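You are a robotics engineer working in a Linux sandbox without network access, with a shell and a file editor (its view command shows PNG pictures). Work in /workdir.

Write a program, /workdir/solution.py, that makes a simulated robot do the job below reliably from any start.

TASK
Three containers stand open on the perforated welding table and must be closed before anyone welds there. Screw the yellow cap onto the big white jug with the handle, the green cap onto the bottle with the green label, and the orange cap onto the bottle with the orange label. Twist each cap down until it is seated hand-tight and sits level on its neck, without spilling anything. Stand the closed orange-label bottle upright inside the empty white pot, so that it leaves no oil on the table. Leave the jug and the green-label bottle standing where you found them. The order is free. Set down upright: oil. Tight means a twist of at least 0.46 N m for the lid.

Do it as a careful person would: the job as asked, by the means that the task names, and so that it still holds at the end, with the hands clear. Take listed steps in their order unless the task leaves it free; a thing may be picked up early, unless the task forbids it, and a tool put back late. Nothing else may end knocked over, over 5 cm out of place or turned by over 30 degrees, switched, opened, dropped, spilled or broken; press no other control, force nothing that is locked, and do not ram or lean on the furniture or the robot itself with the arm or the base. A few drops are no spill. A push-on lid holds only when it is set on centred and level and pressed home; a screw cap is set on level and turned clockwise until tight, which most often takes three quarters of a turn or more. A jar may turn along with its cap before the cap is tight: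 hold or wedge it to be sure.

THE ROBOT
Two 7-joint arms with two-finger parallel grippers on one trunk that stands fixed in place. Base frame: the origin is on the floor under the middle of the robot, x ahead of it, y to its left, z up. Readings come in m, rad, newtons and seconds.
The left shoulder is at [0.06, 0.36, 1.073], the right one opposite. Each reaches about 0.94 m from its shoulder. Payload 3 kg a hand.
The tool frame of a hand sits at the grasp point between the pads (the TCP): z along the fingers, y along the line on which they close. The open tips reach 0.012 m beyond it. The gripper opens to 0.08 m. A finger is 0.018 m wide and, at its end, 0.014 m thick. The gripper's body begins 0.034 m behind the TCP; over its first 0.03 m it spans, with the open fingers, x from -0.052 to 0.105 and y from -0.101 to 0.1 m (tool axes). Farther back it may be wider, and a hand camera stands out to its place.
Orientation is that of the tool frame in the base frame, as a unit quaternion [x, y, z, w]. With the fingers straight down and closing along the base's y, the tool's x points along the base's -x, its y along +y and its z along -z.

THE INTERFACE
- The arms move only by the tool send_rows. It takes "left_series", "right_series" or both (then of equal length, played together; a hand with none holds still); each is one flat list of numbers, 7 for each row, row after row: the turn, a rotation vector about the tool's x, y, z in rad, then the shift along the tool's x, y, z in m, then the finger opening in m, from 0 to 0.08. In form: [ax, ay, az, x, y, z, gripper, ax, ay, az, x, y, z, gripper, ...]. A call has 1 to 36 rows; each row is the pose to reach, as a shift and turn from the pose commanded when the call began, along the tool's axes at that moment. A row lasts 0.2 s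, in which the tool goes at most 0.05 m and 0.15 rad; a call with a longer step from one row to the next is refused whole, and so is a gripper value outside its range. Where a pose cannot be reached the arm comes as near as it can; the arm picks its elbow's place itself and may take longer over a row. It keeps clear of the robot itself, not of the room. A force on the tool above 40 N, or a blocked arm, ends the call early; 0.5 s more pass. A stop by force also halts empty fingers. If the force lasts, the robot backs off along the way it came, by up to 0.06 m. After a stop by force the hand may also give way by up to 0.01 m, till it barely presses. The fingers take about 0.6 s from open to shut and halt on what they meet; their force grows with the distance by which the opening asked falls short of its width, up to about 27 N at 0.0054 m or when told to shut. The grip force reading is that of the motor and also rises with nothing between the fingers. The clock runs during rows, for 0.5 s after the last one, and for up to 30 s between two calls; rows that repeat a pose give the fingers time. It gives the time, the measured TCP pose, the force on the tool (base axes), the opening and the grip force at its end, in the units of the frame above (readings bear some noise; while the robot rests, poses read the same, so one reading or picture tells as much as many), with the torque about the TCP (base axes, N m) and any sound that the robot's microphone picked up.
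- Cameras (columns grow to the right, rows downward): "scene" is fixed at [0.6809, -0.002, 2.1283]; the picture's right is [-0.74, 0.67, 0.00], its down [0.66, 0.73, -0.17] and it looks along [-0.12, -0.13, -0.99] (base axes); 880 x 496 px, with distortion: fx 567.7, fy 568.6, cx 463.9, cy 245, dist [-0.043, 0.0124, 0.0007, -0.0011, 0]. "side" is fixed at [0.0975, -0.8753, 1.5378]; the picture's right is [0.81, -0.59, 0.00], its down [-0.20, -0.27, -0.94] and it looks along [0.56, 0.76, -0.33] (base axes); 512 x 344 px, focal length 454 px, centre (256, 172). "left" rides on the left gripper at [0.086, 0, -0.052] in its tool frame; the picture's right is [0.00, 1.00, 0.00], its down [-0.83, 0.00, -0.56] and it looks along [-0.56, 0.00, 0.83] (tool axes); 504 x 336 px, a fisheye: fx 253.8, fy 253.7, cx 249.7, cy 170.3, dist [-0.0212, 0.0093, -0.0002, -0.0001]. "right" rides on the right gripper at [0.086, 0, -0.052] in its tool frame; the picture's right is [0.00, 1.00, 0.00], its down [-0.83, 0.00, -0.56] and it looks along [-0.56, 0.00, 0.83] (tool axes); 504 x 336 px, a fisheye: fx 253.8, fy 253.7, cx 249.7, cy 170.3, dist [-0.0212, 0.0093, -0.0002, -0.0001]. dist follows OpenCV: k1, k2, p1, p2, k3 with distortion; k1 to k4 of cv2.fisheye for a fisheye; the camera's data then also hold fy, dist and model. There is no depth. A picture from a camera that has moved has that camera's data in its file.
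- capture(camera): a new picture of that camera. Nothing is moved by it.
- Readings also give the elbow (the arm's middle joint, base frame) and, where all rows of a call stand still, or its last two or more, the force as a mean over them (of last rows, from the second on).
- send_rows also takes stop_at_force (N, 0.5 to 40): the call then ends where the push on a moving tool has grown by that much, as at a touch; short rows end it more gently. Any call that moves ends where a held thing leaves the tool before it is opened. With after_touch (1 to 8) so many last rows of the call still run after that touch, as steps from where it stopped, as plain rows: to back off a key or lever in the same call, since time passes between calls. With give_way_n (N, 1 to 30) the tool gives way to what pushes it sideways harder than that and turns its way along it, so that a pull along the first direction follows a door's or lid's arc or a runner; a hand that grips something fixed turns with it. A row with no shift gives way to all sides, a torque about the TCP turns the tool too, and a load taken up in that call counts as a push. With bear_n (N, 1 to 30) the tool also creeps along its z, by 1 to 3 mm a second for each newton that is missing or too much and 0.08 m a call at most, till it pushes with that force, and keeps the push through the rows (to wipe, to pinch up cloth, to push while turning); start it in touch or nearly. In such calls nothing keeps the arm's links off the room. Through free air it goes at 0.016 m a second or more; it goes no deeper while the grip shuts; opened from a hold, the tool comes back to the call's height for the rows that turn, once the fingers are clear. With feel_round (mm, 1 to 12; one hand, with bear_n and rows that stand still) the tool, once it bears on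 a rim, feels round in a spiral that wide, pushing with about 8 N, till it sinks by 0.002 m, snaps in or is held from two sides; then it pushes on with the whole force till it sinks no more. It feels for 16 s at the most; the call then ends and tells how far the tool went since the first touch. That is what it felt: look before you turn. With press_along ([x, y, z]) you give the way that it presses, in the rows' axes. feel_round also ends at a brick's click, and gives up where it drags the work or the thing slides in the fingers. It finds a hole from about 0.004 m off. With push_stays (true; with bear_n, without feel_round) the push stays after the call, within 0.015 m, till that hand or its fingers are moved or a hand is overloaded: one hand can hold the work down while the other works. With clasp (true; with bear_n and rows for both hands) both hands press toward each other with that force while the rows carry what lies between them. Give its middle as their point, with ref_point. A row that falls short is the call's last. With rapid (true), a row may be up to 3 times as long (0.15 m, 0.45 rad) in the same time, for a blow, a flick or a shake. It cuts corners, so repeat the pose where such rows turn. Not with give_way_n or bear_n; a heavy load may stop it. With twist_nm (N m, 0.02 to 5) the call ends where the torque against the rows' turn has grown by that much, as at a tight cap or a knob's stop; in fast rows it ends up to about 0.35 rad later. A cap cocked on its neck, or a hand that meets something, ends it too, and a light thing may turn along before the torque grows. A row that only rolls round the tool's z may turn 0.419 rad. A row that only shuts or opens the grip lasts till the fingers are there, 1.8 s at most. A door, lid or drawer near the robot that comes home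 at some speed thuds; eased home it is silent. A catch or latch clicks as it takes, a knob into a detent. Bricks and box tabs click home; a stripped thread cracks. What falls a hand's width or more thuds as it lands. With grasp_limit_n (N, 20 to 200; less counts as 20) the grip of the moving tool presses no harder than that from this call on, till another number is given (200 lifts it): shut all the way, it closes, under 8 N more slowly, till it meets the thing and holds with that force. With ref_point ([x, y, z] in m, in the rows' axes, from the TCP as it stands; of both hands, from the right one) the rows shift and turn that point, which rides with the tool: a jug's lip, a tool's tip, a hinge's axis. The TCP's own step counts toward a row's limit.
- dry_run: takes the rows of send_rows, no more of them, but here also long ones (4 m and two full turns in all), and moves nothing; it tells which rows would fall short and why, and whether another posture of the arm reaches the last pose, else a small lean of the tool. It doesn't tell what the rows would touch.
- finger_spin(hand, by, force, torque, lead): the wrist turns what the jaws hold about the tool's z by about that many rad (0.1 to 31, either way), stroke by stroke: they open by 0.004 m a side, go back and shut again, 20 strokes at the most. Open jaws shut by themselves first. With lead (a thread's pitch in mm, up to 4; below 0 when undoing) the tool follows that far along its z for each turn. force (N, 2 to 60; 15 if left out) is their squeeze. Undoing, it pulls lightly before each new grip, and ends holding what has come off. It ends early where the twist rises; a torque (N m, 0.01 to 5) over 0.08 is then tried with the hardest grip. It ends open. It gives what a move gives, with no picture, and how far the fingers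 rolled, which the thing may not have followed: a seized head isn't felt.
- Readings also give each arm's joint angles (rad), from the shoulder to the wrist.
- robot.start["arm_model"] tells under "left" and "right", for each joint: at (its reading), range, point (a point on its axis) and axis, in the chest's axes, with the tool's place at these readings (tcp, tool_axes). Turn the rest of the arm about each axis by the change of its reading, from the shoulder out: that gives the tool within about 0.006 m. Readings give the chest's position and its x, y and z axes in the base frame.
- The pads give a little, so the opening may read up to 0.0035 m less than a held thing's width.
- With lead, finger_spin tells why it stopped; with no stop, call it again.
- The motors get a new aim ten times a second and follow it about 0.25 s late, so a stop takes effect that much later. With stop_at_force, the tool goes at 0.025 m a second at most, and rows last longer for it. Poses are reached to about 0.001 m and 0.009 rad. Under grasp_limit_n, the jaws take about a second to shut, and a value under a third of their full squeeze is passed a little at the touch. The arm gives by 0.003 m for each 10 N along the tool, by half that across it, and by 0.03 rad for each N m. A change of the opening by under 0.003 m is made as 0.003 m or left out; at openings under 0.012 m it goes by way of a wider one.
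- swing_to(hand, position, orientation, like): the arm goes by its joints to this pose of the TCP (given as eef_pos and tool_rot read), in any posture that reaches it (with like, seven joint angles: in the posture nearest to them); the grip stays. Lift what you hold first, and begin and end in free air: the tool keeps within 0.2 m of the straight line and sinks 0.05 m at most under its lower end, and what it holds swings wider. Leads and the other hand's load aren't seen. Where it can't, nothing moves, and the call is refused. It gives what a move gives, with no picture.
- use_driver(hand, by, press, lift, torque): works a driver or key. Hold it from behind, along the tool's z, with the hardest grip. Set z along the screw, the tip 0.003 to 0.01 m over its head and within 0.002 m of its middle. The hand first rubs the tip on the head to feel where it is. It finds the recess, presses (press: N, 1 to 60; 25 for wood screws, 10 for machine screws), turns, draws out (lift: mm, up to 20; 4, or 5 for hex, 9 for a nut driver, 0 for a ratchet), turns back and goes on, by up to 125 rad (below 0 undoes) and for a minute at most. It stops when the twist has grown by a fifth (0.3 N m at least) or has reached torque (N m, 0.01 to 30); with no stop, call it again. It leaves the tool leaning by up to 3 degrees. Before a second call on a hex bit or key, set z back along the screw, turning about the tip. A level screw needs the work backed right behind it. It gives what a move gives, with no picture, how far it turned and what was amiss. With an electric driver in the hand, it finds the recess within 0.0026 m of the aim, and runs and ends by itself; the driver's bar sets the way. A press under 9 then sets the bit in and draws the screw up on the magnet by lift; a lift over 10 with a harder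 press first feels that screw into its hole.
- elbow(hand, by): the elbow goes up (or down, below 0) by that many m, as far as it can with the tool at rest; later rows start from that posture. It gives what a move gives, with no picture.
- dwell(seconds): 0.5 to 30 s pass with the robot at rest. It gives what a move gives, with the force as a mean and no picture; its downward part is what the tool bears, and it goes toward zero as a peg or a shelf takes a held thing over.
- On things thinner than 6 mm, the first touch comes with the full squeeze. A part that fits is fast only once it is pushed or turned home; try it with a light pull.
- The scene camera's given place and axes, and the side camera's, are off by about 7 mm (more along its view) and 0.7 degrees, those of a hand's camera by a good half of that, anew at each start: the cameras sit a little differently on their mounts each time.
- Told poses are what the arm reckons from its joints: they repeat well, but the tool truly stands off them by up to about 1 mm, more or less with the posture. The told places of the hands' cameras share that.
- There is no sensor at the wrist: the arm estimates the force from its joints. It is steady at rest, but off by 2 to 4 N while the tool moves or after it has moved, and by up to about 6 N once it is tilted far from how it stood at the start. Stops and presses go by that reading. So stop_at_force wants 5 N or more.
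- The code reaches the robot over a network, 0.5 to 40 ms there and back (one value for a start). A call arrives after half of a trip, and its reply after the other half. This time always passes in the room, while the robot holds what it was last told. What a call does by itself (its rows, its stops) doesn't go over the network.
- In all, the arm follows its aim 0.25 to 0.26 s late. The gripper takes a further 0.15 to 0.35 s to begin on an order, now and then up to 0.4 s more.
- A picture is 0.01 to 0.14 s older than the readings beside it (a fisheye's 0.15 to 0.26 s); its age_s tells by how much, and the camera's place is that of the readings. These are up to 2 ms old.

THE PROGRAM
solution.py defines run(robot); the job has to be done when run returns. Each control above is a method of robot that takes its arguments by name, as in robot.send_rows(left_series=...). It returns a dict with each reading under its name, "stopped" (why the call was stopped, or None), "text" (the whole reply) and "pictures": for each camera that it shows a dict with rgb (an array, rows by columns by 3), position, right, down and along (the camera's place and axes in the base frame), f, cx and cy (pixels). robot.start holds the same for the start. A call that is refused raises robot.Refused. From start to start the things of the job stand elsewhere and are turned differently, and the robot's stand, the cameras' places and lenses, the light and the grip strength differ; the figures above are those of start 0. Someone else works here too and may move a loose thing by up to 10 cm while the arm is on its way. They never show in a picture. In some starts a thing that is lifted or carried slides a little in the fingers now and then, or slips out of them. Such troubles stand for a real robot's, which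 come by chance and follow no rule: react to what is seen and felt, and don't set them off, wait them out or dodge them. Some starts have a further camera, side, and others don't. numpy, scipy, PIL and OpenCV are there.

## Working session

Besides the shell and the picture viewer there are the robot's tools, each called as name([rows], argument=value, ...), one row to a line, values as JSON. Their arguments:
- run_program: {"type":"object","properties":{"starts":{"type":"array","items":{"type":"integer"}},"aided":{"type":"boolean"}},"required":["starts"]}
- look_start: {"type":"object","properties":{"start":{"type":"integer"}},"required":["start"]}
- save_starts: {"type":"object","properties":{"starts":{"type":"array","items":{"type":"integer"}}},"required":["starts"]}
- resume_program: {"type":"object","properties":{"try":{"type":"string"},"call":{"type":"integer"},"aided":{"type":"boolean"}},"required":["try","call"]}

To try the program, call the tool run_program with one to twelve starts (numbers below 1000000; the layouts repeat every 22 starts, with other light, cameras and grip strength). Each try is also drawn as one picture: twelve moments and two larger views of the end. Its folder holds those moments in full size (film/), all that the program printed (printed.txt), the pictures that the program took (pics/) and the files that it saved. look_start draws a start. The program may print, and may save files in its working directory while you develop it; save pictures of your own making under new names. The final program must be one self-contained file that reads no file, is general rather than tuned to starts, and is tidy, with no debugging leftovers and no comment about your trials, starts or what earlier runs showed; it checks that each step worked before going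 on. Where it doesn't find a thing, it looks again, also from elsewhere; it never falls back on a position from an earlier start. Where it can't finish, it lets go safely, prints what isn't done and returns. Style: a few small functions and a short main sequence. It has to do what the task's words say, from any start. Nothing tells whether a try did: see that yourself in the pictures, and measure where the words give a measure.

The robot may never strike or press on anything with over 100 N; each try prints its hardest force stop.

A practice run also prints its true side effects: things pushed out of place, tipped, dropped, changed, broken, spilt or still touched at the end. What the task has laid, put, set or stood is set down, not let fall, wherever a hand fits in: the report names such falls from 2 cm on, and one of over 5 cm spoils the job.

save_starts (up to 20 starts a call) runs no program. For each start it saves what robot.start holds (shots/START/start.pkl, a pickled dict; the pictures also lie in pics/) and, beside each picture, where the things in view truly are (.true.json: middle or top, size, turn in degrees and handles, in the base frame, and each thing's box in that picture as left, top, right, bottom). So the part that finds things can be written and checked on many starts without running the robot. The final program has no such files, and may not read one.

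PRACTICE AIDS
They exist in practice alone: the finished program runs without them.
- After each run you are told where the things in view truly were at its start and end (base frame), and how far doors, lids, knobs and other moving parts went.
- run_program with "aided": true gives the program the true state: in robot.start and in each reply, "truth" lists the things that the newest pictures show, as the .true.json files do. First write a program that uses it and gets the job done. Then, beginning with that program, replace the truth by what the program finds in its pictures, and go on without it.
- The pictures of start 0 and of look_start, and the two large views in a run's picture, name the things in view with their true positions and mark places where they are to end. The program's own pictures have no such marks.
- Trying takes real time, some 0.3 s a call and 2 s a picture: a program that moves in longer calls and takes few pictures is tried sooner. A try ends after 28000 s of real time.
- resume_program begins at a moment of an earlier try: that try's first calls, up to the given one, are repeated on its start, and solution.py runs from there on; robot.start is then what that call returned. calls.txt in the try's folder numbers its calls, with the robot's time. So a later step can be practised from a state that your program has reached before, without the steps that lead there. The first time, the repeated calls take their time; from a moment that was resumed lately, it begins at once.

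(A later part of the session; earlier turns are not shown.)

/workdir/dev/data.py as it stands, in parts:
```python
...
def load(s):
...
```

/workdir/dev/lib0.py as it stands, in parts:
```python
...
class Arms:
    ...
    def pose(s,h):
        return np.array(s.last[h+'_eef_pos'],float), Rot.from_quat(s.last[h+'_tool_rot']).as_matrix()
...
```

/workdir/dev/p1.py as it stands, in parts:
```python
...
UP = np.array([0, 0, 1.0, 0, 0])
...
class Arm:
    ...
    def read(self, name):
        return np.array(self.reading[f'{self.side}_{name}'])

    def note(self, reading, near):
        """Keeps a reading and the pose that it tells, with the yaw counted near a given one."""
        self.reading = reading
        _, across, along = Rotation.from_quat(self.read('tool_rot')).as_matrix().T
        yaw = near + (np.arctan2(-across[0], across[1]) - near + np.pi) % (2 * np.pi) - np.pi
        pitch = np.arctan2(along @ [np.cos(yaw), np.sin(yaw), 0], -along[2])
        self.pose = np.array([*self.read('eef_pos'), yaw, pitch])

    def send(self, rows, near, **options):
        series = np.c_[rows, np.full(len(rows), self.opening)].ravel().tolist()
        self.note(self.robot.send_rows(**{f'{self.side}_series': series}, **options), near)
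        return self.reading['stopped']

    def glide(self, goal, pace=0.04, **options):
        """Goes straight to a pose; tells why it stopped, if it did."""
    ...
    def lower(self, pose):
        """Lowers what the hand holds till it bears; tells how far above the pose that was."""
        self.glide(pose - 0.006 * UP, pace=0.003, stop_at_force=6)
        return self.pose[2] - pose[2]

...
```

```bash
cat /workdir/runs/016_start10/printed.txt
```

```text
air 0 T 0.03+-0.02 F -0.3 z 1.2091 rel 0.0 b 105.0 [0.74, -0.508, 1.074] z [1.192, 1.214] 13 9 6 12 13 0 -1 -4 -6 4 6 0
free 8 T 0.07+-0.03 F 7.9 z 1.2084 rel 67.0 b 104.0 [0.74, -0.508, 1.074] z [1.192, 1.214] 10 10 6 7 -4 13 -5 7 13 17
free 16 T 0.08+-0.02 F 15.9 z 1.2073 rel 135.0 b 104.0 [0.74, -0.508, 1.074] z [1.191, 1.213] 5 9 13 4 3 14 2 6 6 14
free 0 T 0.06+-0.02 F -0.1 z 1.2103 rel 204.0 b 104.0 [0.74, -0.508, 1.074] z [1.19, 1.212] 7 -3 10 3 -2 9 11 4 10 -1
seat 0 T 0.04+-0.02 F -0.5 z 1.2096 rel 246.0 b 77.0 [0.741, -0.508, 1.074] z [1.19, 1.212] 4 0 -2 8 -2 10 10 2 2 6
plateau 0 T 0.08+-0.02 F -0.6 z 1.2099 rel 249.0 b 0.0 [0.741, -0.508, 1.074] z [1.19, 1.212] 10 26 18 15 13 -4 10 5 20 8 8 -9 8 5
plateau 10 T 0.16+-0.02 F 9.8 z 1.2095 rel 257.0 b -71.0 [0.74, -0.508, 1.074] z [1.19, 1.212] 31 17 6 12 9 21 16 11 31 32 10 11 17 15
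plateau 20 T 0.30+-0.02 F 19.8 z 1.208 rel 269.0 b -134.0 [0.739, -0.507, 1.074] z [1.189, 1.211] 66 66 32 33 33 17 39 23 28 30 40 47 20 23
plateau 25 T 0.44+-0.03 F 24.2 z 1.2054 rel 270.0 b 154.0 [0.738, -0.507, 1.074] z [1.189, 1.211] 45 34 62 39 45 69 45 43 46 44 33 32 24 43
plateau 30 T 0.50+-0.04 F 29.6 z 1.2053 rel 270.0 b 81.0 [0.74, -0.506, 1.074] z [1.189, 1.212] 62 39 44 58 50 59 63 34 39 37 58 56 70 29
```

```bash
cd /workdir/dev; cat > e11.py <<'E'
def run(robot):
    r=robot.dwell(seconds=0.5)
    h='right'; z0=r[h+'_eef_pos'][2]
    def S(rows,g,**kw):
        return robot.send_rows(**{h+'_series':np.c_[rows,np.full(len(rows),g)].ravel().tolist()},**kw)
    def rel():
        T=robot.capture(camera=h)['truth']
        b=[t for t in T if t['name'].startswith('grease')][0]; l=[t for t in T if t['name']=='lid' and np.hypot(*(np.array(t['centre'])-b['centre'])[:2])<0.02][0]
        return f"rel {(b['yaw']-l['yaw']-195)%360} b {b['yaw']} {b['centre']} {l['centre']} z {l['foot_top_z']} {l['tilt']}"
    if r[h+'_gripper_width']<0.05:
        print(r[h+'_eef_pos'],rel())
        r=S(np.zeros((2,6)),0,bear_n=8,feel_round=3); print(r['stopped'],r['time_s'],r['text'][-420:],r[h+'_eef_pos'],r[h+'_contact_force'],rel())
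        return
    def roll(a,pace,g,**kw):
        n=max(1,int(round(abs(a)/pace))); rows=np.zeros((n,6)); rows[:,2]=np.linspace(a/n,a,n); return S(rows,g,**kw)
    q0=r[h+'_joint angles'][6]
    def back(a,push):
        S([[0,0,0,0,0,-0.0004*push]],0); S(np.zeros((1,6)),0.06); r=S([[0,0,0,0,0,-0.002]],0.06)
        r=roll(-a,0.33,0.06); r=S([[0,0,0,0,0,r[h+'_eef_pos'][2]-z0]],0.06); return S(np.zeros((1,6)),0)
    S(np.zeros((1,6)),0); S(np.zeros((12,6)),0,bear_n=8); roll(2.4,0.13,0,bear_n=8); print(rel()); back(2.4,8)
    r=roll(1.5,0.13,0); print(rel()); S(np.zeros((12,6)),0,bear_n=25)
    for i in range(9):
        r=roll(0.12,0.03,0,bear_n=25); print('slow',r[h+'_wrist_torque'][2],r[h+'_contact_force'],rel())
    back(2.58,25)
    for p,tws in ((0,(0.15,0.25,0.35)),(12,(0.3,0.4,0.5,0.6)),(25,(0.45,0.55,0.65,0.75,0.9))):
        for tw in tws:
            kw={'bear_n':p} if p else {}
            a=S(np.zeros((10 if p else 1,6)),0,**kw)
            r=roll(0.3,0.03,0,twist_nm=tw,**kw); d=r[h+'_joint angles'][6]-a[h+'_joint angles'][6]
            print(p,tw,'base',a[h+'_wrist_torque'][2],'end',r[h+'_wrist_torque'][2],'F',r[h+'_contact_force'][2],'turn %.2f'%d,bool(r['stopped']),r[h+'_eef_pos'][2])
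            back(d,p)
    print(rel())
E
(echo "import numpy as np"; cat e11.py) > ../solution.py
```

```text
(no output)
```

resume_program(try="015_start10", call=47, aided=true)

```text
start 10: the program ran to its end; ended at 232 s after 135 calls; force stops 0; side effects: jug with cap/cap is still touched; picture: runs/017_start10/film.png
truly, at the start (base frame, m): grease remover jug middle [0.74, -0.508, 1.074], turned 105.0 degrees; coolant concentrate bottle middle [0.647, 0.233, 1.039], turned 167.0 degrees; gear oil bottle middle [0.811, 0.012, 1.029], turned -176.0 degrees; drip pot top [0.811, 0.217, 0.944], turned -89.0 degrees; lid middle [0.64, -0.19, 0.951], turned -90.0 degrees
truly, at the end (base frame, m): grease remover jug middle [0.738, -0.514, 1.074], turned -46.0 degrees; coolant concentrate bottle middle [0.647, 0.233, 1.039], turned 167.0 degrees; gear oil bottle middle [0.811, 0.012, 1.029], turned -176.0 degrees; drip pot top [0.811, 0.217, 0.944], turned -89.0 degrees; lid middle [0.739, -0.513, 1.201], turned -147.0 degrees; steel wire brush middle [0.904, -0.433, 0.959], turned -82.0 degrees; soapstone marker middle [0.965, -0.638, 0.942], turned -80.0 degrees; hand file middle [1.028, -0.404, 0.949], turned -87.0 degrees
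rel 137.0 b 105.0 [0.74, -0.508, 1.074] [0.74, -0.508, 1.202] z [1.191, 1.213] 0
rel 210.0 b 92.0 [0.742, -0.508, 1.074] [0.742, -0.508, 1.201] z [1.19, 1.212] 0
slow 0.14 [6.4, -0.7, 25.6] rel 217.0 b 92.0 [0.741, -0.508, 1.074] [0.74, -0.508, 1.201] z [1.19, 1.213] 0
slow 0.09 [6.3, 0.8, 26.4] rel 224.0 b 92.0 [0.742, -0.508, 1.074] [0.741, -0.508, 1.201] z [1.19, 1.212] 0
slow 0.12 [7.6, -1.0, 24.6] rel 231.0 b 92.0 [0.741, -0.508, 1.074] [0.741, -0.508, 1.201] z [1.19, 1.212] 0
slow 0.01 [7.1, 0.3, 25.1] rel 237.0 b 92.0 [0.741, -0.508, 1.074] [0.74, -0.508, 1.201] z [1.19, 1.212] 0
slow 0.2 [7.9, 1.0, 24.8] rel 244.0 b 92.0 [0.741, -0.508, 1.074] [0.74, -0.508, 1.201] z [1.19, 1.212] 0
slow 0.3 [6.6, -4.0, 24.4] rel 247.0 b 88.0 [0.74, -0.51, 1.074] [0.74, -0.51, 1.201] z [1.19, 1.212] 0
slow 0.39 [-0.3, -3.1, 25.5] rel 252.0 b 86.0 [0.739, -0.512, 1.074] [0.739, -0.512, 1.201] z [1.19, 1.212] 0
slow 0.43 [0.6, -3.0, 22.7] rel 258.0 b 85.0 [0.738, -0.511, 1.074] [0.738, -0.511, 1.201] z [1.19, 1.212] 0
slow 0.56 [-1.1, -1.2, 23.6] rel 262.0 b 83.0 [0.739, -0.51, 1.074] [0.739, -0.51, 1.201] z [1.19, 1.212] 0
0 0.15 base 0.12 end 0.08 F -1.3 turn 0.29 False 1.2088
0 0.25 base 0.05 end 0.19 F -0.8 turn 0.28 False 1.2099
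0 0.35 base 0.03 end 0.1 F 0.7 turn 0.29 False 1.2105
12 0.3 base -0.05 end 0.05 F 0.4 turn 0.01 True 1.21
12 0.4 base -0.04 end -0.05 F -0.4 turn 0.03 True 1.2101
12 0.5 base -0.01 end 0.35 F 12.2 turn 0.28 False 1.2101
12 0.6 base 0.03 end 0.45 F 11.6 turn 0.28 False 1.2097
25 0.45 base 0.12 end 0.04 F 2.4 turn 0.06 True 1.2089
25 0.55 base -0.1 end 0.2 F 23.0 turn 0.29 False 1.2083
25 0.65 base -0.12 end 0.03 F 2.9 turn 0.02 True 1.209
25 0.75 base 0.1 end 0.06 F 1.5 turn 0.11 True 1.2085
25 0.9 base 0.15 end 0.3 F 24.0 turn 0.28 False 1.2098
rel 266.0 b -46.0 [0.738, -0.514, 1.074] [0.739, -0.513, 1.201] z [1.19, 1.212] 0
```

resume_program(try="015_start2", call=34, aided=true)

```text
start 2: the program ran to its end; ended at 61 s after 4 calls; force stops 0; side effects: jug with cap/cap is still touched; picture: runs/018_start2/film.png
truly, at the start (base frame, m): grease remover jug middle [0.604, -0.509, 1.074], turned -176.0 degrees; coolant concentrate bottle middle [0.648, -0.05, 1.039], turned 144.0 degrees; gear oil bottle middle [0.715, -0.214, 1.029], turned -180.0 degrees; drip pot top [0.622, 0.135, 0.944], turned 173.0 degrees; lid middle [0.55, -0.05, 0.948], turned -90.0 degrees
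truly, at the end (base frame, m): grease remover jug middle [0.603, -0.511, 1.074], turned -177.0 degrees; coolant concentrate bottle middle [0.648, -0.05, 1.039], turned 144.0 degrees; gear oil bottle middle [0.715, -0.214, 1.029], turned -180.0 degrees; drip pot top [0.622, 0.135, 0.944], turned 173.0 degrees; lid middle [0.603, -0.511, 1.203], turned -91.0 degrees; steel wire brush middle [0.804, -0.533, 0.959], turned -82.0 degrees; hand file middle [0.928, -0.503, 0.949], turned -87.0 degrees; steel plate middle [0.846, -0.278, 0.944], turned -86.0 degrees; lid middle [0.55, -0.17, 0.948], turned -90.0 degrees; soapstone marker middle [0.866, -0.738, 0.942], turned -80.0 degrees
[0.6035, -0.5091, 1.2275] rel 79.0 b -176.0 [0.604, -0.509, 1.074] [0.603, -0.509, 1.219] z [1.208, 1.23] 0
None 61.4 9, 0.19]
right_gripper_width: 0.0462
right_grasp_force: 33.2
right_joint angles: [0.319, 0.007, -0.592, 1.7, 0.005, 1.433, -0.077]
right_elbow: [0.1411, -0.3819, 1.3889]
right joints allow a turn about the tool's z of: [2.094, -3.491]
the right tool went since the first touch: [-0.0004, -0.0017, 0.0]
chest position: [-0.0001, 0.0001, 1.073]
chest axes: [[1.0, 0.0, 0.0002], [0.0, 1.0, -0.0001], [-0.0002, 0.0001, 1.0]] [0.6038, -0.5106, 1.2121] [-1.1, 1.9, 8.4] rel 79.0 b -177.0 [0.603, -0.511, 1.074] [0.603, -0.511, 1.203] z [1.192, 1.215] 0
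```

```bash
cat /workdir/runs/017_start10/printed.txt
```

```text
rel 137.0 b 105.0 [0.74, -0.508, 1.074] [0.74, -0.508, 1.202] z [1.191, 1.213] 0
rel 210.0 b 92.0 [0.742, -0.508, 1.074] [0.742, -0.508, 1.201] z [1.19, 1.212] 0
slow 0.14 [6.4, -0.7, 25.6] rel 217.0 b 92.0 [0.741, -0.508, 1.074] [0.74, -0.508, 1.201] z [1.19, 1.213] 0
slow 0.09 [6.3, 0.8, 26.4] rel 224.0 b 92.0 [0.742, -0.508, 1.074] [0.741, -0.508, 1.201] z [1.19, 1.212] 0
slow 0.12 [7.6, -1.0, 24.6] rel 231.0 b 92.0 [0.741, -0.508, 1.074] [0.741, -0.508, 1.201] z [1.19, 1.212] 0
slow 0.01 [7.1, 0.3, 25.1] rel 237.0 b 92.0 [0.741, -0.508, 1.074] [0.74, -0.508, 1.201] z [1.19, 1.212] 0
slow 0.2 [7.9, 1.0, 24.8] rel 244.0 b 92.0 [0.741, -0.508, 1.074] [0.74, -0.508, 1.201] z [1.19, 1.212] 0
slow 0.3 [6.6, -4.0, 24.4] rel 247.0 b 88.0 [0.74, -0.51, 1.074] [0.74, -0.51, 1.201] z [1.19, 1.212] 0
slow 0.39 [-0.3, -3.1, 25.5] rel 252.0 b 86.0 [0.739, -0.512, 1.074] [0.739, -0.512, 1.201] z [1.19, 1.212] 0
slow 0.43 [0.6, -3.0, 22.7] rel 258.0 b 85.0 [0.738, -0.511, 1.074] [0.738, -0.511, 1.201] z [1.19, 1.212] 0
slow 0.56 [-1.1, -1.2, 23.6] rel 262.0 b 83.0 [0.739, -0.51, 1.074] [0.739, -0.51, 1.201] z [1.19, 1.212] 0
0 0.15 base 0.12 end 0.08 F -1.3 turn 0.29 False 1.2088
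0 0.25 base 0.05 end 0.19 F -0.8 turn 0.28 False 1.2099
0 0.35 base 0.03 end 0.1 F 0.7 turn 0.29 False 1.2105
12 0.3 base -0.05 end 0.05 F 0.4 turn 0.01 True 1.21
12 0.4 base -0.04 end -0.05 F -0.4 turn 0.03 True 1.2101
12 0.5 base -0.01 end 0.35 F 12.2 turn 0.28 False 1.2101
12 0.6 base 0.03 end 0.45 F 11.6 turn 0.28 False 1.2097
25 0.45 base 0.12 end 0.04 F 2.4 turn 0.06 True 1.2089
25 0.55 base -0.1 end 0.2 F 23.0 turn 0.29 False 1.2083
25 0.65 base -0.12 end 0.03 F 2.9 turn 0.02 True 1.209
25 0.75 base 0.1 end 0.06 F 1.5 turn 0.11 True 1.2085
25 0.9 base 0.15 end 0.3 F 24.0 turn 0.28 False 1.2098
rel 266.0 b -46.0 [0.738, -0.514, 1.074] [0.739, -0.513, 1.201] z [1.19, 1.212] 0
```

```bash
cd /workdir/dev; cat > e12.py <<'E'

def run(robot):
    import pickle
    r=robot.dwell(seconds=0.5)
    st=pickle.load(open('/workdir/runs/015_start2/log.pkl','rb'))['start'] if False else None
    arm=Arm.__new__(Arm); arm.robot=robot; arm.side='right'; arm.opening=0; arm.trail=[]; arm.note(r,0)
    def tr():
        T=robot.capture(camera='right')['truth']
        b=[t for t in T if t['name'].startswith('grease')][0]; l=[t for t in T if t['name']=='lid' and np.hypot(*(np.array(t['centre'])-b['centre'])[:2])<0.02][0]
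        return np.array(b['centre']),b['yaw'],np.array(l['centre']),l['tilt']
    top=arm.pose.copy(); top[4]=0
    def go(off):
        b,y,l,t=tr(); p=top.copy(); p[:2]=b[:2]+off; return b,p
    for k,(d,a) in enumerate([(2,0),(2,130),(3,250),(3.5,60)]):
        arm.glide(np.array([*arm.pose[:2],top[2]+0.006,*top[3:]]),pace=0.01)
        off=d*0.001*np.array([np.cos(np.radians(a)),np.sin(np.radians(a))]); b,p=go(off)
        arm.glide(p+0.006*UP); arm.glide(p+0.004*UP); hi=arm.lower(p-0.015*UP); t0=arm.reading['time_s']
        stop=arm.send(np.zeros((2,6)),arm.pose[3],bear_n=8,feel_round=5)
        b2,y,l,t=tr(); print('feel',d,a,'hi %.1f'%(hi*1e3),'t %.1f'%(arm.reading['time_s']-t0),stop,'sank %.1f'%((top[2]-arm.pose[2])*1e3),'jug',np.round((b2-b)*1e3),y,'cap-tcp',np.round((l-arm.pose[:3])*1e3,1),t)
        arm.send([[0,0,0,0,0,-0.004]],arm.pose[3])
    for k,(d,a) in enumerate([(0,0),(2,0),(2,90),(2,180),(3,270),(3,45),(3,135)]):
        arm.glide(np.array([*arm.pose[:2],top[2]+0.012,*top[3:]]),pace=0.01)
        off=d*0.001*np.array([np.cos(np.radians(a)),np.sin(np.radians(a))]); b,p=go(off)
        head=np.array([np.cos(p[3]),np.sin(p[3]),0]); tilt=0.2
        def at(x,z,th):
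            # middle of the cap's mouth at x along the heading, z above the rim; tilt th
            q=p.copy(); q[4]=th; q[:3]+=head*(x-0.019*np.sin(th))+[0,0,z+0.019*(np.cos(th)-1)]; return q
        t0=arm.reading['time_s']
        arm.glide(at(-0.005,0.008,tilt)); arm.glide(at(-0.005,0.0005,tilt),pace=0.004); arm.glide(at(0.003,0.0005,tilt),pace=0.003); f1=arm.read('contact_force')
        arm.glide(at(0.003,-0.002,tilt/2),pace=0.002); arm.glide(at(0.003,-0.0045,0),pace=0.002); f2=arm.read('contact_force')
        hi=arm.lower(at(0.003,-0.015,0))
        b2,y,l,t=tr(); print('hook',d,a,'hi %.1f'%(hi*1e3),'t %.1f'%(arm.reading['time_s']-t0),f1,f2,'jug',np.round((b2-b)*1e3),y,'cap-tcp',np.round((l-arm.pose[:3])*1e3,1),t)
E
cat p1.py e12.py > ../solution.py
```

```text
(no output)
```

resume_program(try="015_start2", call=34, aided=true)

```text
start 2: the program ran to its end; ended at 179 s after 96 calls; force stops 0; side effects: jug with cap/cap is still touched; picture: runs/019_start2/film.png
truly, at the start (base frame, m): grease remover jug middle [0.604, -0.509, 1.074], turned -176.0 degrees; coolant concentrate bottle middle [0.648, -0.05, 1.039], turned 144.0 degrees; gear oil bottle middle [0.715, -0.214, 1.029], turned -180.0 degrees; drip pot top [0.622, 0.135, 0.944], turned 173.0 degrees; lid middle [0.55, -0.05, 0.948], turned -90.0 degrees
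truly, at the end (base frame, m): grease remover jug middle [0.582, -0.512, 1.074], turned -170.0 degrees; coolant concentrate bottle middle [0.648, -0.05, 1.039], turned 144.0 degrees; gear oil bottle middle [0.715, -0.214, 1.029], turned -180.0 degrees; drip pot top [0.622, 0.135, 0.944], turned 173.0 degrees; lid middle [0.584, -0.51, 1.219], turned -91.0 degrees; steel wire brush middle [0.804, -0.533, 0.959], turned -82.0 degrees; lid middle [0.55, -0.17, 0.948], turned -90.0 degrees; hand file middle [0.928, -0.503, 0.949], turned -87.0 degrees
feel 2 0 hi 14.9 t 17.9 None sank 14.0 jug [2. 0. 2.] -172.0 cap-tcp [-1.3  0.4 -8.5] 2
feel 2 130 hi 0.6 t 17.1 None sank 14.9 jug [ -7.   4. -22.] -172.0 cap-tcp [ 0.   0.1 -8.6] 1
feel 3 250 hi 0.1 t 17.1 None sank 3.6 jug [ -3.  -1. -21.] -177.0 cap-tcp [-0.2 -0.8 -8.9] 1
feel 3.5 60 hi 15.6 t 7.1 stopped in row 2 (right hand): it sank and bears again, or is held from two sides; the commanded pose is now the measured one sank 15.4 jug [-1.  0.  0.] -176.0 cap-tcp [-0.2 -0.8 -9.1] 0
hook 0 0 hi -0.6 t 6.7 [-3.9  1.5  0.9] [-3.3  1.9  1.7] jug [ 2. -1.  0.] -177.0 cap-tcp [-0.6 -0.4 -8.9] 0
hook 2 0 hi 0.1 t 6.6 [-3.6  1.4 -0.4] [-2.5  2.   2. ] jug [ 3. -1.  1.] -175.0 cap-tcp [ 0.  -0.3 -8.6] 1
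hook 2 90 hi -0.5 t 6.7 [-3.1  0.2  0.8] [-3.1 -0.3  1.7] jug [3. 2. 0.] -172.0 cap-tcp [-0.1 -0.1 -9. ] 0
hook 2 180 hi -0.4 t 6.8 [-2.9  1.   0.5] [-1.7  1.4  1. ] jug [ 0. -1.  0.] -172.0 cap-tcp [-0.3 -0.1 -8.1] 0
hook 3 270 hi 14.8 t 6.4 [-5.3  2.4  5.3] [-7.9  4.2 22.5] jug [-2.  0.  0.] -170.0 cap-tcp [-0.5 -0.6 -8.3] 1
hook 3 45 hi -0.5 t 7.0 [-2.4  0.5  2.7] [-3.2 -1.   1.3] jug [4. 2. 0.] -171.0 cap-tcp [-0.7 -0.2 -8. ] 0
hook 3 135 hi 15.2 t 6.9 [-4.4  0.   2.3] [-3.5 -0.9 13.4] jug [0. 0. 0.] -170.0 cap-tcp [-0.2  0.3 -8.7] 0
```

```bash
cd /workdir; ls -la . dev runs; cat dev/p1.py
```

```text
.:
total 48
drwxr-xr-x  7 agent agent  4096 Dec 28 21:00 .
drwxr-xr-x 22 root  root   4096 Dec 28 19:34 ..
drwxr-xr-x  2 agent agent  4096 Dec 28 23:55 dev
drwxr-xr-x  2 agent agent  4096 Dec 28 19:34 pics
drwxr-xr-x 43 agent agent  4096 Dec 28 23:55 runs
drwxr-xr-x 42 agent agent  4096 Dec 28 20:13 shots
-rw-r--r--  1 agent agent 18088 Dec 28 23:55 solution.py
drwxr-xr-x  3 agent agent  4096 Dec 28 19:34 start0

dev:
total 4708
drwxr-xr-x 2 agent agent    4096 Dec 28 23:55 .
drwxr-xr-x 7 agent agent    4096 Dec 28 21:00 ..
-rw-r--r-- 1 agent agent    3378 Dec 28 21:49 c1.py
-rw-r--r-- 1 agent agent    1802 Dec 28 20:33 cam.py
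-rw-r--r-- 1 agent agent    1006 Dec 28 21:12 data.py
-rw-r--r-- 1 agent agent     754 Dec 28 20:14 e1.py
-rw-r--r-- 1 agent agent    1611 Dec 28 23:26 e10.py
-rw-r--r-- 1 agent agent    2036 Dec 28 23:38 e11.py
-rw-r--r-- 1 agent agent    2425 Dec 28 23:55 e12.py
-rw-r--r-- 1 agent agent    1173 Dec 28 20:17 e2.py
-rw-r--r-- 1 agent agent     950 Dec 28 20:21 e3.py
-rw-r--r-- 1 agent agent    1353 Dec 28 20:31 e4.py
-rw-r--r-- 1 agent agent    1132 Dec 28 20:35 e5.py
-rw-r--r-- 1 agent agent    1191 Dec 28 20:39 e6.py
-rw-r--r-- 1 agent agent    2586 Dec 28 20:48 e7.py
-rw-r--r-- 1 agent agent    1601 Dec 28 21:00 e8.py
-rw-r--r-- 1 agent agent    1898 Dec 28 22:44 e9.py
-rw-r--r-- 1 agent agent     371 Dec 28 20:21 fix.py
-rw-r--r-- 1 agent agent     598 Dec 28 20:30 kin.py
-rw-r--r-- 1 agent agent    1220 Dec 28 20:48 kin2.py
-rw-r--r-- 1 agent agent    2477 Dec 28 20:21 lib0.py
-rw-r--r-- 1 agent agent 3118225 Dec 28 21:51 m1.png
-rw-r--r-- 1 agent agent 1535591 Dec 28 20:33 m2.png
-rw-r--r-- 1 agent agent     785 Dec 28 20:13 mont.py
-rw-r--r-- 1 agent agent    1602 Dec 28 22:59 o1.txt
-rw-r--r-- 1 agent agent    1537 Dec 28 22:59 o2.txt
-rw-r--r-- 1 agent agent   15663 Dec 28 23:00 p1.py
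-rw-r--r-- 1 agent agent    8636 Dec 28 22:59 p3a.py
-rw-r--r-- 1 agent agent     742 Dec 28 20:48 t1.py
-rw-r--r-- 1 agent agent    1483 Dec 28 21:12 t2.py
-rw-r--r-- 1 agent agent     611 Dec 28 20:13 tab.py
-rw-r--r-- 1 agent agent    1686 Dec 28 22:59 tp.py
-rw-r--r-- 1 agent agent     644 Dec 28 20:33 v1.py
-rw-r--r-- 1 agent agent     314 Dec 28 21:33 v2.py
-rw-r--r-- 1 agent agent     722 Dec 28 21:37 v3.py
-rw-r--r-- 1 agent agent     592 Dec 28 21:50 v4.py
-rw-r--r-- 1 agent agent     649 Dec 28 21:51 v5.py

runs:
total 172
drwxr-xr-x 43 agent agent 4096 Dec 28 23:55 .
drwxr-xr-x  7 agent agent 4096 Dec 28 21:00 ..
drwxr-xr-x  4 agent agent 4096 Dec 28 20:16 003_start0
drwxr-xr-x  4 agent agent 4096 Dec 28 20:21 004_start0
drwxr-xr-x  4 agent agent 4096 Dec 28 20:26 005_start0
drwxr-xr-x  4 agent agent 4096 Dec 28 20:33 006_start0
drwxr-xr-x  4 agent agent 4096 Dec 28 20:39 007_start0
drwxr-xr-x  4 agent agent 4096 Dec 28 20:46 008_start0
drwxr-xr-x  4 agent agent 4096 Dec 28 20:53 009_start1
drwxr-xr-x  4 agent agent 4096 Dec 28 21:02 010_start0
drwxr-xr-x  4 agent agent 4096 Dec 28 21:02 010_start1
drwxr-xr-x  4 agent agent 4096 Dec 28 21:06 011_start10
drwxr-xr-x  4 agent agent 4096 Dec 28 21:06 011_start11
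drwxr-xr-x  4 agent agent 4096 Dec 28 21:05 011_start2
drwxr-xr-x  4 agent agent 4096 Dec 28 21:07 011_start3
drwxr-xr-x  4 agent agent 4096 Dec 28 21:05 011_start4
drwxr-xr-x  4 agent agent 4096 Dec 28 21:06 011_start5
drwxr-xr-x  4 agent agent 4096 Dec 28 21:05 011_start6
drwxr-xr-x  4 agent agent 4096 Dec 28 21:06 011_start7
drwxr-xr-x  4 agent agent 4096 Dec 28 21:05 011_start8
drwxr-xr-x  4 agent agent 4096 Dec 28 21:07 011_start9
drwxr-xr-x  4 agent agent 4096 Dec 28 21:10 012_start12
drwxr-xr-x  4 agent agent 4096 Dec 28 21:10 012_start13
drwxr-xr-x  4 agent agent 4096 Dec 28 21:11 012_start14
drwxr-xr-x  4 agent agent 4096 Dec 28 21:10 012_start15
drwxr-xr-x  4 agent agent 4096 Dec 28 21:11 012_start16
drwxr-xr-x  4 agent agent 4096 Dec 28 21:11 012_start17
drwxr-xr-x  4 agent agent 4096 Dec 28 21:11 012_start18
drwxr-xr-x  4 agent agent 4096 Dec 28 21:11 012_start19
drwxr-xr-x  4 agent agent 4096 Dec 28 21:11 012_start20
drwxr-xr-x  4 agent agent 4096 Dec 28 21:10 012_start21
drwxr-xr-x  4 agent agent 4096 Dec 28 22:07 013_start0
drwxr-xr-x  4 agent agent 4096 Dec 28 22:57 014_start0
drwxr-xr-x  4 agent agent 4096 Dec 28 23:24 015_start10
drwxr-xr-x  4 agent agent 4096 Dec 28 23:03 015_start16
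drwxr-xr-x  4 agent agent 4096 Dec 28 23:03 015_start2
drwxr-xr-x  4 agent agent 4096 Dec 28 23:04 015_start3
drwxr-xr-x  4 agent agent 4096 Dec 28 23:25 015_start5
drwxr-xr-x  4 agent agent 4096 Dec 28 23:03 015_start7
drwxr-xr-x  4 agent agent 4096 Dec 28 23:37 016_start10
drwxr-xr-x  4 agent agent 4096 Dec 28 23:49 017_start10
drwxr-xr-x  4 agent agent 4096 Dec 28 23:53 018_start2
drwxr-xr-x  4 agent agent 4096 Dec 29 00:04 019_start2
"""Screws the caps onto the jug and the two bottles, and stands the oil bottle in the pot."""
from dataclasses import dataclass
from itertools import product

import cv2
import numpy as np
from scipy.optimize import least_squares
from scipy.spatial import Delaunay
from scipy.spatial.transform import Rotation

TABLE = 0.94          # height of the table top
TRAVEL = 1.29         # height at which the hands cross the table
HOVER = 0.06          # a hand pauses and looks this far above its goal
MARGIN = 0.006        # least planned gap between the robot and a thing
STROKE = 2.6          # turn of the wrist between two grips on a cap
REST = [0, -0.7, 0, 1.85, 0, 1.85, 0]
UP = np.array([0, 0, 1.0, 0, 0])


class Setback(Exception):
    """A step did not go as it should."""


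@dataclass(eq=False)
class Thing:
    """Something that stands upright. Heights count from its base."""
    name: str
    colour: str
    shape: tuple              # its layers: radius, top and, if it is a box, half the flat length and width
    rim: tuple                # radius, lower and upper height of the edge that the cameras measure
    grip: float = None        # height at which the fingers take it from above
    waist: float = None       # height at which a second hand holds it from the side
    cap: 'Thing' = None
    place: np.ndarray = None  # middle of its base
    yaw: float = 0

    @property
    def radius(self):
        radius, _, *flats = self.shape[0]
        return radius + np.linalg.norm(flats)

    @property
    def height(self):
        return self.shape[-1][1]


def job_things():
    small = dict(shape=((0.019, 0.016),), rim=(0.019, 0, 0.016), grip=0.0155)
    yellow = Thing('yellow cap', 'yellow', ((0.024, 0.022),), (0.024, 0, 0.022), 0.019)
    jug = Thing('jug', None, ((0.015, 0.228, 0.07, 0.044), (0.05, 0.245), (0.024, 0.268)), (0.021, 0.262, 0.262),
                0.26, cap=yellow)
    oil = Thing('orange-label bottle', 'orange', ((0.036, 0.125), (0.029, 0.145), (0.02, 0.178)),
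                (0.015, 0.178, 0.178), 0.174, 0.078, Thing('orange cap', 'orange', **small))
    coolant = Thing('green-label bottle', 'green', ((0.04, 0.145), (0.032, 0.165), (0.02, 0.198)),
                    (0.015, 0.198, 0.198), 0.194, 0.098, Thing('green cap', 'green', **small))
    pot = Thing('pot', None, ((0.058, 0.07),), (0.056, 0.07, 0.07))
    return jug, oil, coolant, pot


# ---------------------------------------------------------------- arms
# A pose is (x, y, z, yaw, pitch): the jaws close horizontally, and the fingers point down,
# tilted by pitch toward the heading yaw.

def attitude(pose):
    return Rotation.from_euler('ZY', np.stack([pose[..., 3], np.pi - pose[..., 4]], -1))


def box(*spans):
    """Points that fill a box."""
    return list(product(*(np.linspace(a, b, int((b - a) / 0.03) + 2) for a, b in spans)))


FINGERS = np.array(box((-0.009, 0.009), (-0.045, 0.045), (-0.01, 0.012))
                   + box((-0.011, 0.011), (-0.06, 0.06), (-0.034, -0.012)))
PALM = np.array(box((-0.028, 0.028), (-0.104, 0.104), (-0.12, -0.036))
                + box((-0.052, 0.112), (-0.016, 0.016), (-0.082, -0.05)))
LINK_RADII = np.array([0.07] * 4 + [0.065] * 7 + [0.06] * 3 + [0.05] * 4)


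class Arm:
    def __init__(self, robot, side):
        self.robot, self.side, self.reading = robot, side, robot.start
        self.sign = 1 if side == 'left' else -1
        self.model = {key: np.array(value) for key, value in robot.start['arm_model'][side].items()}
        for key in 'point', 'tcp':
            self.model[key] += robot.start['chest position']
        self.home = np.array([0.36, 0.33 * self.sign, 1.4, -0.35 * self.sign, 0.12])
        self.pose = np.zeros(5)
        self.opening = 0.08
        self.trail = []           # the poses passed since home, to go back by
        self.taken_at = None      # the pose in which the thing in the fingers was taken
        self.note(robot.start, 0)

    def read(self, name):
        return np.array(self.reading[f'{self.side}_{name}'])

    def note(self, reading, near):
        """Keeps a reading and the pose that it tells, with the yaw counted near a given one."""
        self.reading = reading
        _, across, along = Rotation.from_quat(self.read('tool_rot')).as_matrix().T
        yaw = near + (np.arctan2(-across[0], across[1]) - near + np.pi) % (2 * np.pi) - np.pi
        pitch = np.arctan2(along @ [np.cos(yaw), np.sin(yaw), 0], -along[2])
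        self.pose = np.array([*self.read('eef_pos'), yaw, pitch])

    def send(self, rows, near, **options):
        series = np.c_[rows, np.full(len(rows), self.opening)].ravel().tolist()
        self.note(self.robot.send_rows(**{f'{self.side}_series': series}, **options), near)
        return self.reading['stopped']

    def glide(self, goal, pace=0.04, **options):
        """Goes straight to a pose; tells why it stopped, if it did."""
        way = goal - self.pose
        count = int(max(np.linalg.norm(way[:3]) / pace, np.linalg.norm(way[3:]) / 0.13)) + 1
        for poses in np.array_split(np.linspace(self.pose, goal, count + 1)[1:], count // 20 + 1):
            back = Rotation.from_quat(self.read('tool_rot')).inv()
            rows = np.c_[(back * attitude(poses)).as_rotvec(), back.apply(poses[:, :3] - self.pose[:3])]
            if self.send(rows, poses[-1, 3], **options):
                return self.reading['stopped']
        return None

    def move(self, *poses, **options):
        """Goes through poses in free air."""
        for pose in poses:
            stop = self.glide(pose, **options)
            if stop or np.linalg.norm((pose - self.pose)[:3]) > 0.008:
                raise Setback(f'the {self.side} arm did not get through: {stop}')
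            self.trail.append(pose)

    def lower(self, pose):
        """Lowers what the hand holds till it bears; tells how far above the pose that was."""
        self.glide(pose - 0.006 * UP, pace=0.003, stop_at_force=6)
        return self.pose[2] - pose[2]

    def grip(self, opening):
        """Opens or shuts the fingers; tells how far apart they end."""
        self.opening = min(opening, 0.08)
        self.send(np.zeros((1, 6)), self.pose[3])
        return self.read('gripper_width')

    def take(self, width):
        """Shuts the fingers on something that wide."""
        opening = self.opening
        if abs(self.grip(0) - width) > 0.005:
            self.grip(opening)
            raise Setback(f'the {self.side} hand did not get a proper grip')

    def go_home(self):
        self.opening = 0.08
        self.move(self.home)
        if abs(self.read('joint angles')[2]) > 0.3:
            self.note(self.robot.swing_to(hand=self.side, position=self.home[:3].tolist(), like=REST,
                                          orientation=attitude(self.home).as_quat().tolist()), self.home[3])
        self.trail = []

    def forward(self, q):
        """Tool position and axes, joint points and joint axes for a batch of postures."""
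        model, turn, shift, points, axes = self.model, np.eye(3)[None], np.zeros((len(q), 3)), [], []
        for angle, point, axis in zip((q - model['at']).T, model['point'], model['axis']):
            points.append(turn @ point + shift)
            turn = turn @ Rotation.from_rotvec(angle[:, None] * axis).as_matrix()
            axes.append(turn @ axis)
            shift = points[-1] - turn @ point
        return turn @ model['tcp'] + shift, turn @ model['tool_axes'].T, np.stack(points, 1), np.stack(axes, 1)

    def solve(self, poses, q):
        """The postures near q that reach the poses, well within the joints' ranges, and their misses."""
        low, high = self.model['range'].T + [[0.15, 0.15, 0.15, 0.65, 0.15, 0.15, 0.15], [-0.15] * 7]
        for _ in range(4):
            tcp, tool, points, axes = self.forward(q)
            twist = (attitude(poses) * Rotation.from_matrix(tool).inv()).as_rotvec()
            miss = np.hstack([poses[:, :3] - tcp, 0.3 * twist])
            rates = np.concatenate([np.cross(axes, tcp[:, None] - points), 0.3 * axes], 2)
            step = rates @ np.linalg.solve(rates.transpose(0, 2, 1) @ rates + 1e-4 * np.eye(6), miss[..., None])
            q = np.clip(q + np.clip(step[..., 0], -0.5, 0.5), low, high)
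        return q, np.linalg.norm(miss, axis=1)

    def body(self, q):
        """Points of the fingers and of the palm, and the middles of spheres along the links."""
        tcp, tool, points, axes = self.forward(q)
        shoulder, elbow, wrist, across = points[:, 1], points[:, 3], points[:, 5], axes[:, 5]
        links = ([shoulder + t * (elbow - shoulder) for t in np.linspace(0, 1, 4)]
                 + [elbow + t * (wrist - elbow) for t in np.linspace(0.1, 0.85, 7)]
                 + [wrist + t * across for t in (-0.06, 0, 0.06)]
                 + [tcp - t * tool[..., 2] for t in (0.15, 0.18, 0.21, 0.24)])
        fingers, palm = (tcp[:, None] + part @ tool.transpose(0, 2, 1) for part in (FINGERS, PALM))
        return fingers, palm, np.stack(links, 1)

    def within_reach(self, poses):
        """The poses, drawn toward the shoulder as far as the arm's length demands."""
        wrist = poses[:, :3] - 0.207 * attitude(poses).as_matrix()[..., 2] - self.model['point'][0]
        span = np.linalg.norm(wrist[:, :2], axis=1, keepdims=True)
        excess = np.maximum(span - 0.08 - np.sqrt(0.7 ** 2 - wrist[:, 2:] ** 2), 0)
        return poses - np.pad(wrist[:, :2] * excess / span, ((0, 0), (0, 3)))

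    def approach(self, poses, hover=HOVER):
        """The waypoints down to the poses: at travelling height, hovering, there."""
        above = poses + hover * UP
        gate = above + np.maximum(TRAVEL - above[:, 2:3], 0) * UP
        return [self.within_reach(gate), self.within_reach(above), poses]


# ---------------------------------------------------------------- planning

def gap(points, things, radii=0):
    """Least distance from each set of points to the things."""
    least = np.ones(points.shape[:-1])
    for thing in things:
        x, y, z = np.moveaxis((points - thing.place) @ Rotation.from_euler('z', thing.yaw).as_matrix(), -1, 0)
        for radius, top, *flats in thing.shape:
            length, width = flats or (0, 0)
            out = np.sqrt(np.maximum(abs(x) - length, 0) ** 2 + np.maximum(abs(y) - width, 0) ** 2)
            least = np.minimum(least, np.sqrt(np.maximum(out - radius, 0) ** 2 + np.maximum(z - top, 0) ** 2))
    return (least - radii).min(-1)


@dataclass
class Plan:
    arm: Arm
    path: np.ndarray
    posture: np.ndarray
    merit: float


def best_plan(arm, waypoints, things, cost=0, beside=None):
    """Of several ways from home, the one with the most room for its cost; None if none is free."""
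    paths = np.stack([np.tile(arm.home, (len(waypoints[0]), 1)), *waypoints], 1)
    q = np.tile(arm.solve(arm.home[None], np.array([REST], float))[0], (len(paths), 1))
    room, cost = np.full(len(paths), 0.03), cost + np.zeros(len(paths))
    for leg, t in product(range(len(waypoints)), np.linspace(0, 1, 6)[1:]):
        q, miss = arm.solve(paths[:, leg] * (1 - t) + paths[:, leg + 1] * t, q)
        fingers, palm, links = arm.body(q)
        room = np.min([room, gap(np.hstack([fingers, palm]), things), palm[..., 2].min(1) - TABLE,
                       gap(links, things, LINK_RADII), (links[..., 2] - LINK_RADII).min(1) - TABLE], 0)
        if beside:
            apart = np.linalg.norm(links[:, :, None] - beside.arm.body(beside.posture[None])[2], axis=-1)
            room = np.minimum(room, (apart - LINK_RADII - LINK_RADII[:, None]).min((1, 2)) - 0.02)
        free = (miss < 0.001) & (room > MARGIN)
        paths, q, room, cost = paths[free], q[free], room[free], cost[free]
        if not free.any():
            return None
    merit = room - cost - 0.002 * np.square(q - REST).sum(1)
    best = merit.argmax()
    return Plan(arm, paths[best, 1:], q[best], merit[best])


def best_of(plans):
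    return max(filter(None, plans), key=lambda plan: plan.merit, default=None)


def poses_at(point, yaws, pitches):
    return np.array([[*point, yaw, pitch] for yaw, pitch in product(np.radians(yaws), np.radians(pitches))])


def route(thing, goal, lift, things):
    """Three places through which a thing passes the others, as low and as straight as may be."""
    turn = np.linspace(0, 2 * np.pi, 12)
    base = thing.radius * np.stack([np.cos(turn), np.sin(turn), 0 * turn], 1)
    ends = np.array([thing.place, goal])
    vias = sorted(ends.mean(0) + box((-0.18, 0.18), (-0.12, 0.12), (0, 0)),
                  key=lambda via: np.linalg.norm(ends - via, axis=1).sum() + 0.1 * np.linalg.norm(ends.mean(0) - via))
    for extra, room in product((0, 0.15) if lift > 0.01 else (0,), (0.03, 0.015)):
        for via in vias:
            places = np.array([ends[0], via, ends[1]])
            places[:, 2] = ends[:, 2].max() + lift + extra
            if gap(np.linspace(places[:2], places[1:], 20).reshape(-1, 1, 3) + base, things).min() > room:
                return places
    return None


def plan_carry(arms, thing, goal, lift, things):
    """Plans to take a thing from above, shift it without turning it, and let go."""
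    places = route(thing, goal, lift, things)
    if places is None:
        return None
    take = poses_at(thing.place + [0, 0, thing.grip], range(-180, 181, 10), (-24, -12, 0, 12, 24, 36))
    up, via, over, put = (take + [*(place - thing.place), 0, 0] for place in (*places, goal))
    return best_of(best_plan(arm, [*arm.approach(take), up, via, over, *arm.approach(put + 0.02 * UP, 0.04)[::-1]],
                             things, 0.04 * np.abs(take[:, 4])) for arm in arms)


def plan_hold(arm, bottle, place, things):
    """Plans to come down round a bottle with level fingers, the camera over the hand."""
    poses = poses_at(place + [0, 0, bottle.waist], range(-315, 316, 15), [-90])
    poses[:, :3] -= 0.007 * attitude(poses).as_matrix()[..., 2]
    return best_plan(arm, arm.approach(poses, 0.17), things)


def plan_twist(arm, vessel, place, things, beside=None):
    """Plans to take the cap on a vessel from straight above and turn it by a stroke."""
    poses = poses_at(place + [0, 0, vessel.height + 0.005], range(-90, 181, 15), [0])
    return best_plan(arm, [*arm.approach(poses), poses - [0, 0, 0, STROKE, 0]], things, beside=beside)


def plan_closing(arms, vessel, place, things):
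    """The plans of the hand that turns the cap and, for a bottle, of the hand that holds it."""
    pairs = []
    for turner, holder in arms, arms[::-1]:
        twist, hold = plan_twist(turner, vessel, place, things), None
        if twist and vessel.waist:
            hold = plan_hold(holder, vessel, place, things)
            twist = hold and plan_twist(turner, vessel, place, things, hold)
        if twist:
            pairs.append((twist, hold))
    return max(pairs, key=lambda pair: sum(plan.merit for plan in pair if plan), default=None)


def work_spot(arms, vessel, things, floor):
    """The nearest place at which a vessel can be closed; floor tells where the table is known to be bare."""
    if plan_closing(arms, vessel, vessel.place, things):
        return vessel.place
    for far, angle in product(np.arange(0.03, 0.22, 0.03), np.radians(range(0, 360, 20))):
        spot = vessel.place + [far * np.cos(angle), far * np.sin(angle), 0]
        if (floor.find_simplex(spot[:2]) >= 0 and gap(spot[None], things, vessel.radius) > 0.03
                and plan_closing(arms, vessel, spot, things)
                and plan_carry(arms, vessel, spot, 0.008, things)):
            return spot
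    raise Setback(f'there is no place within reach to close the {vessel.name}')
```

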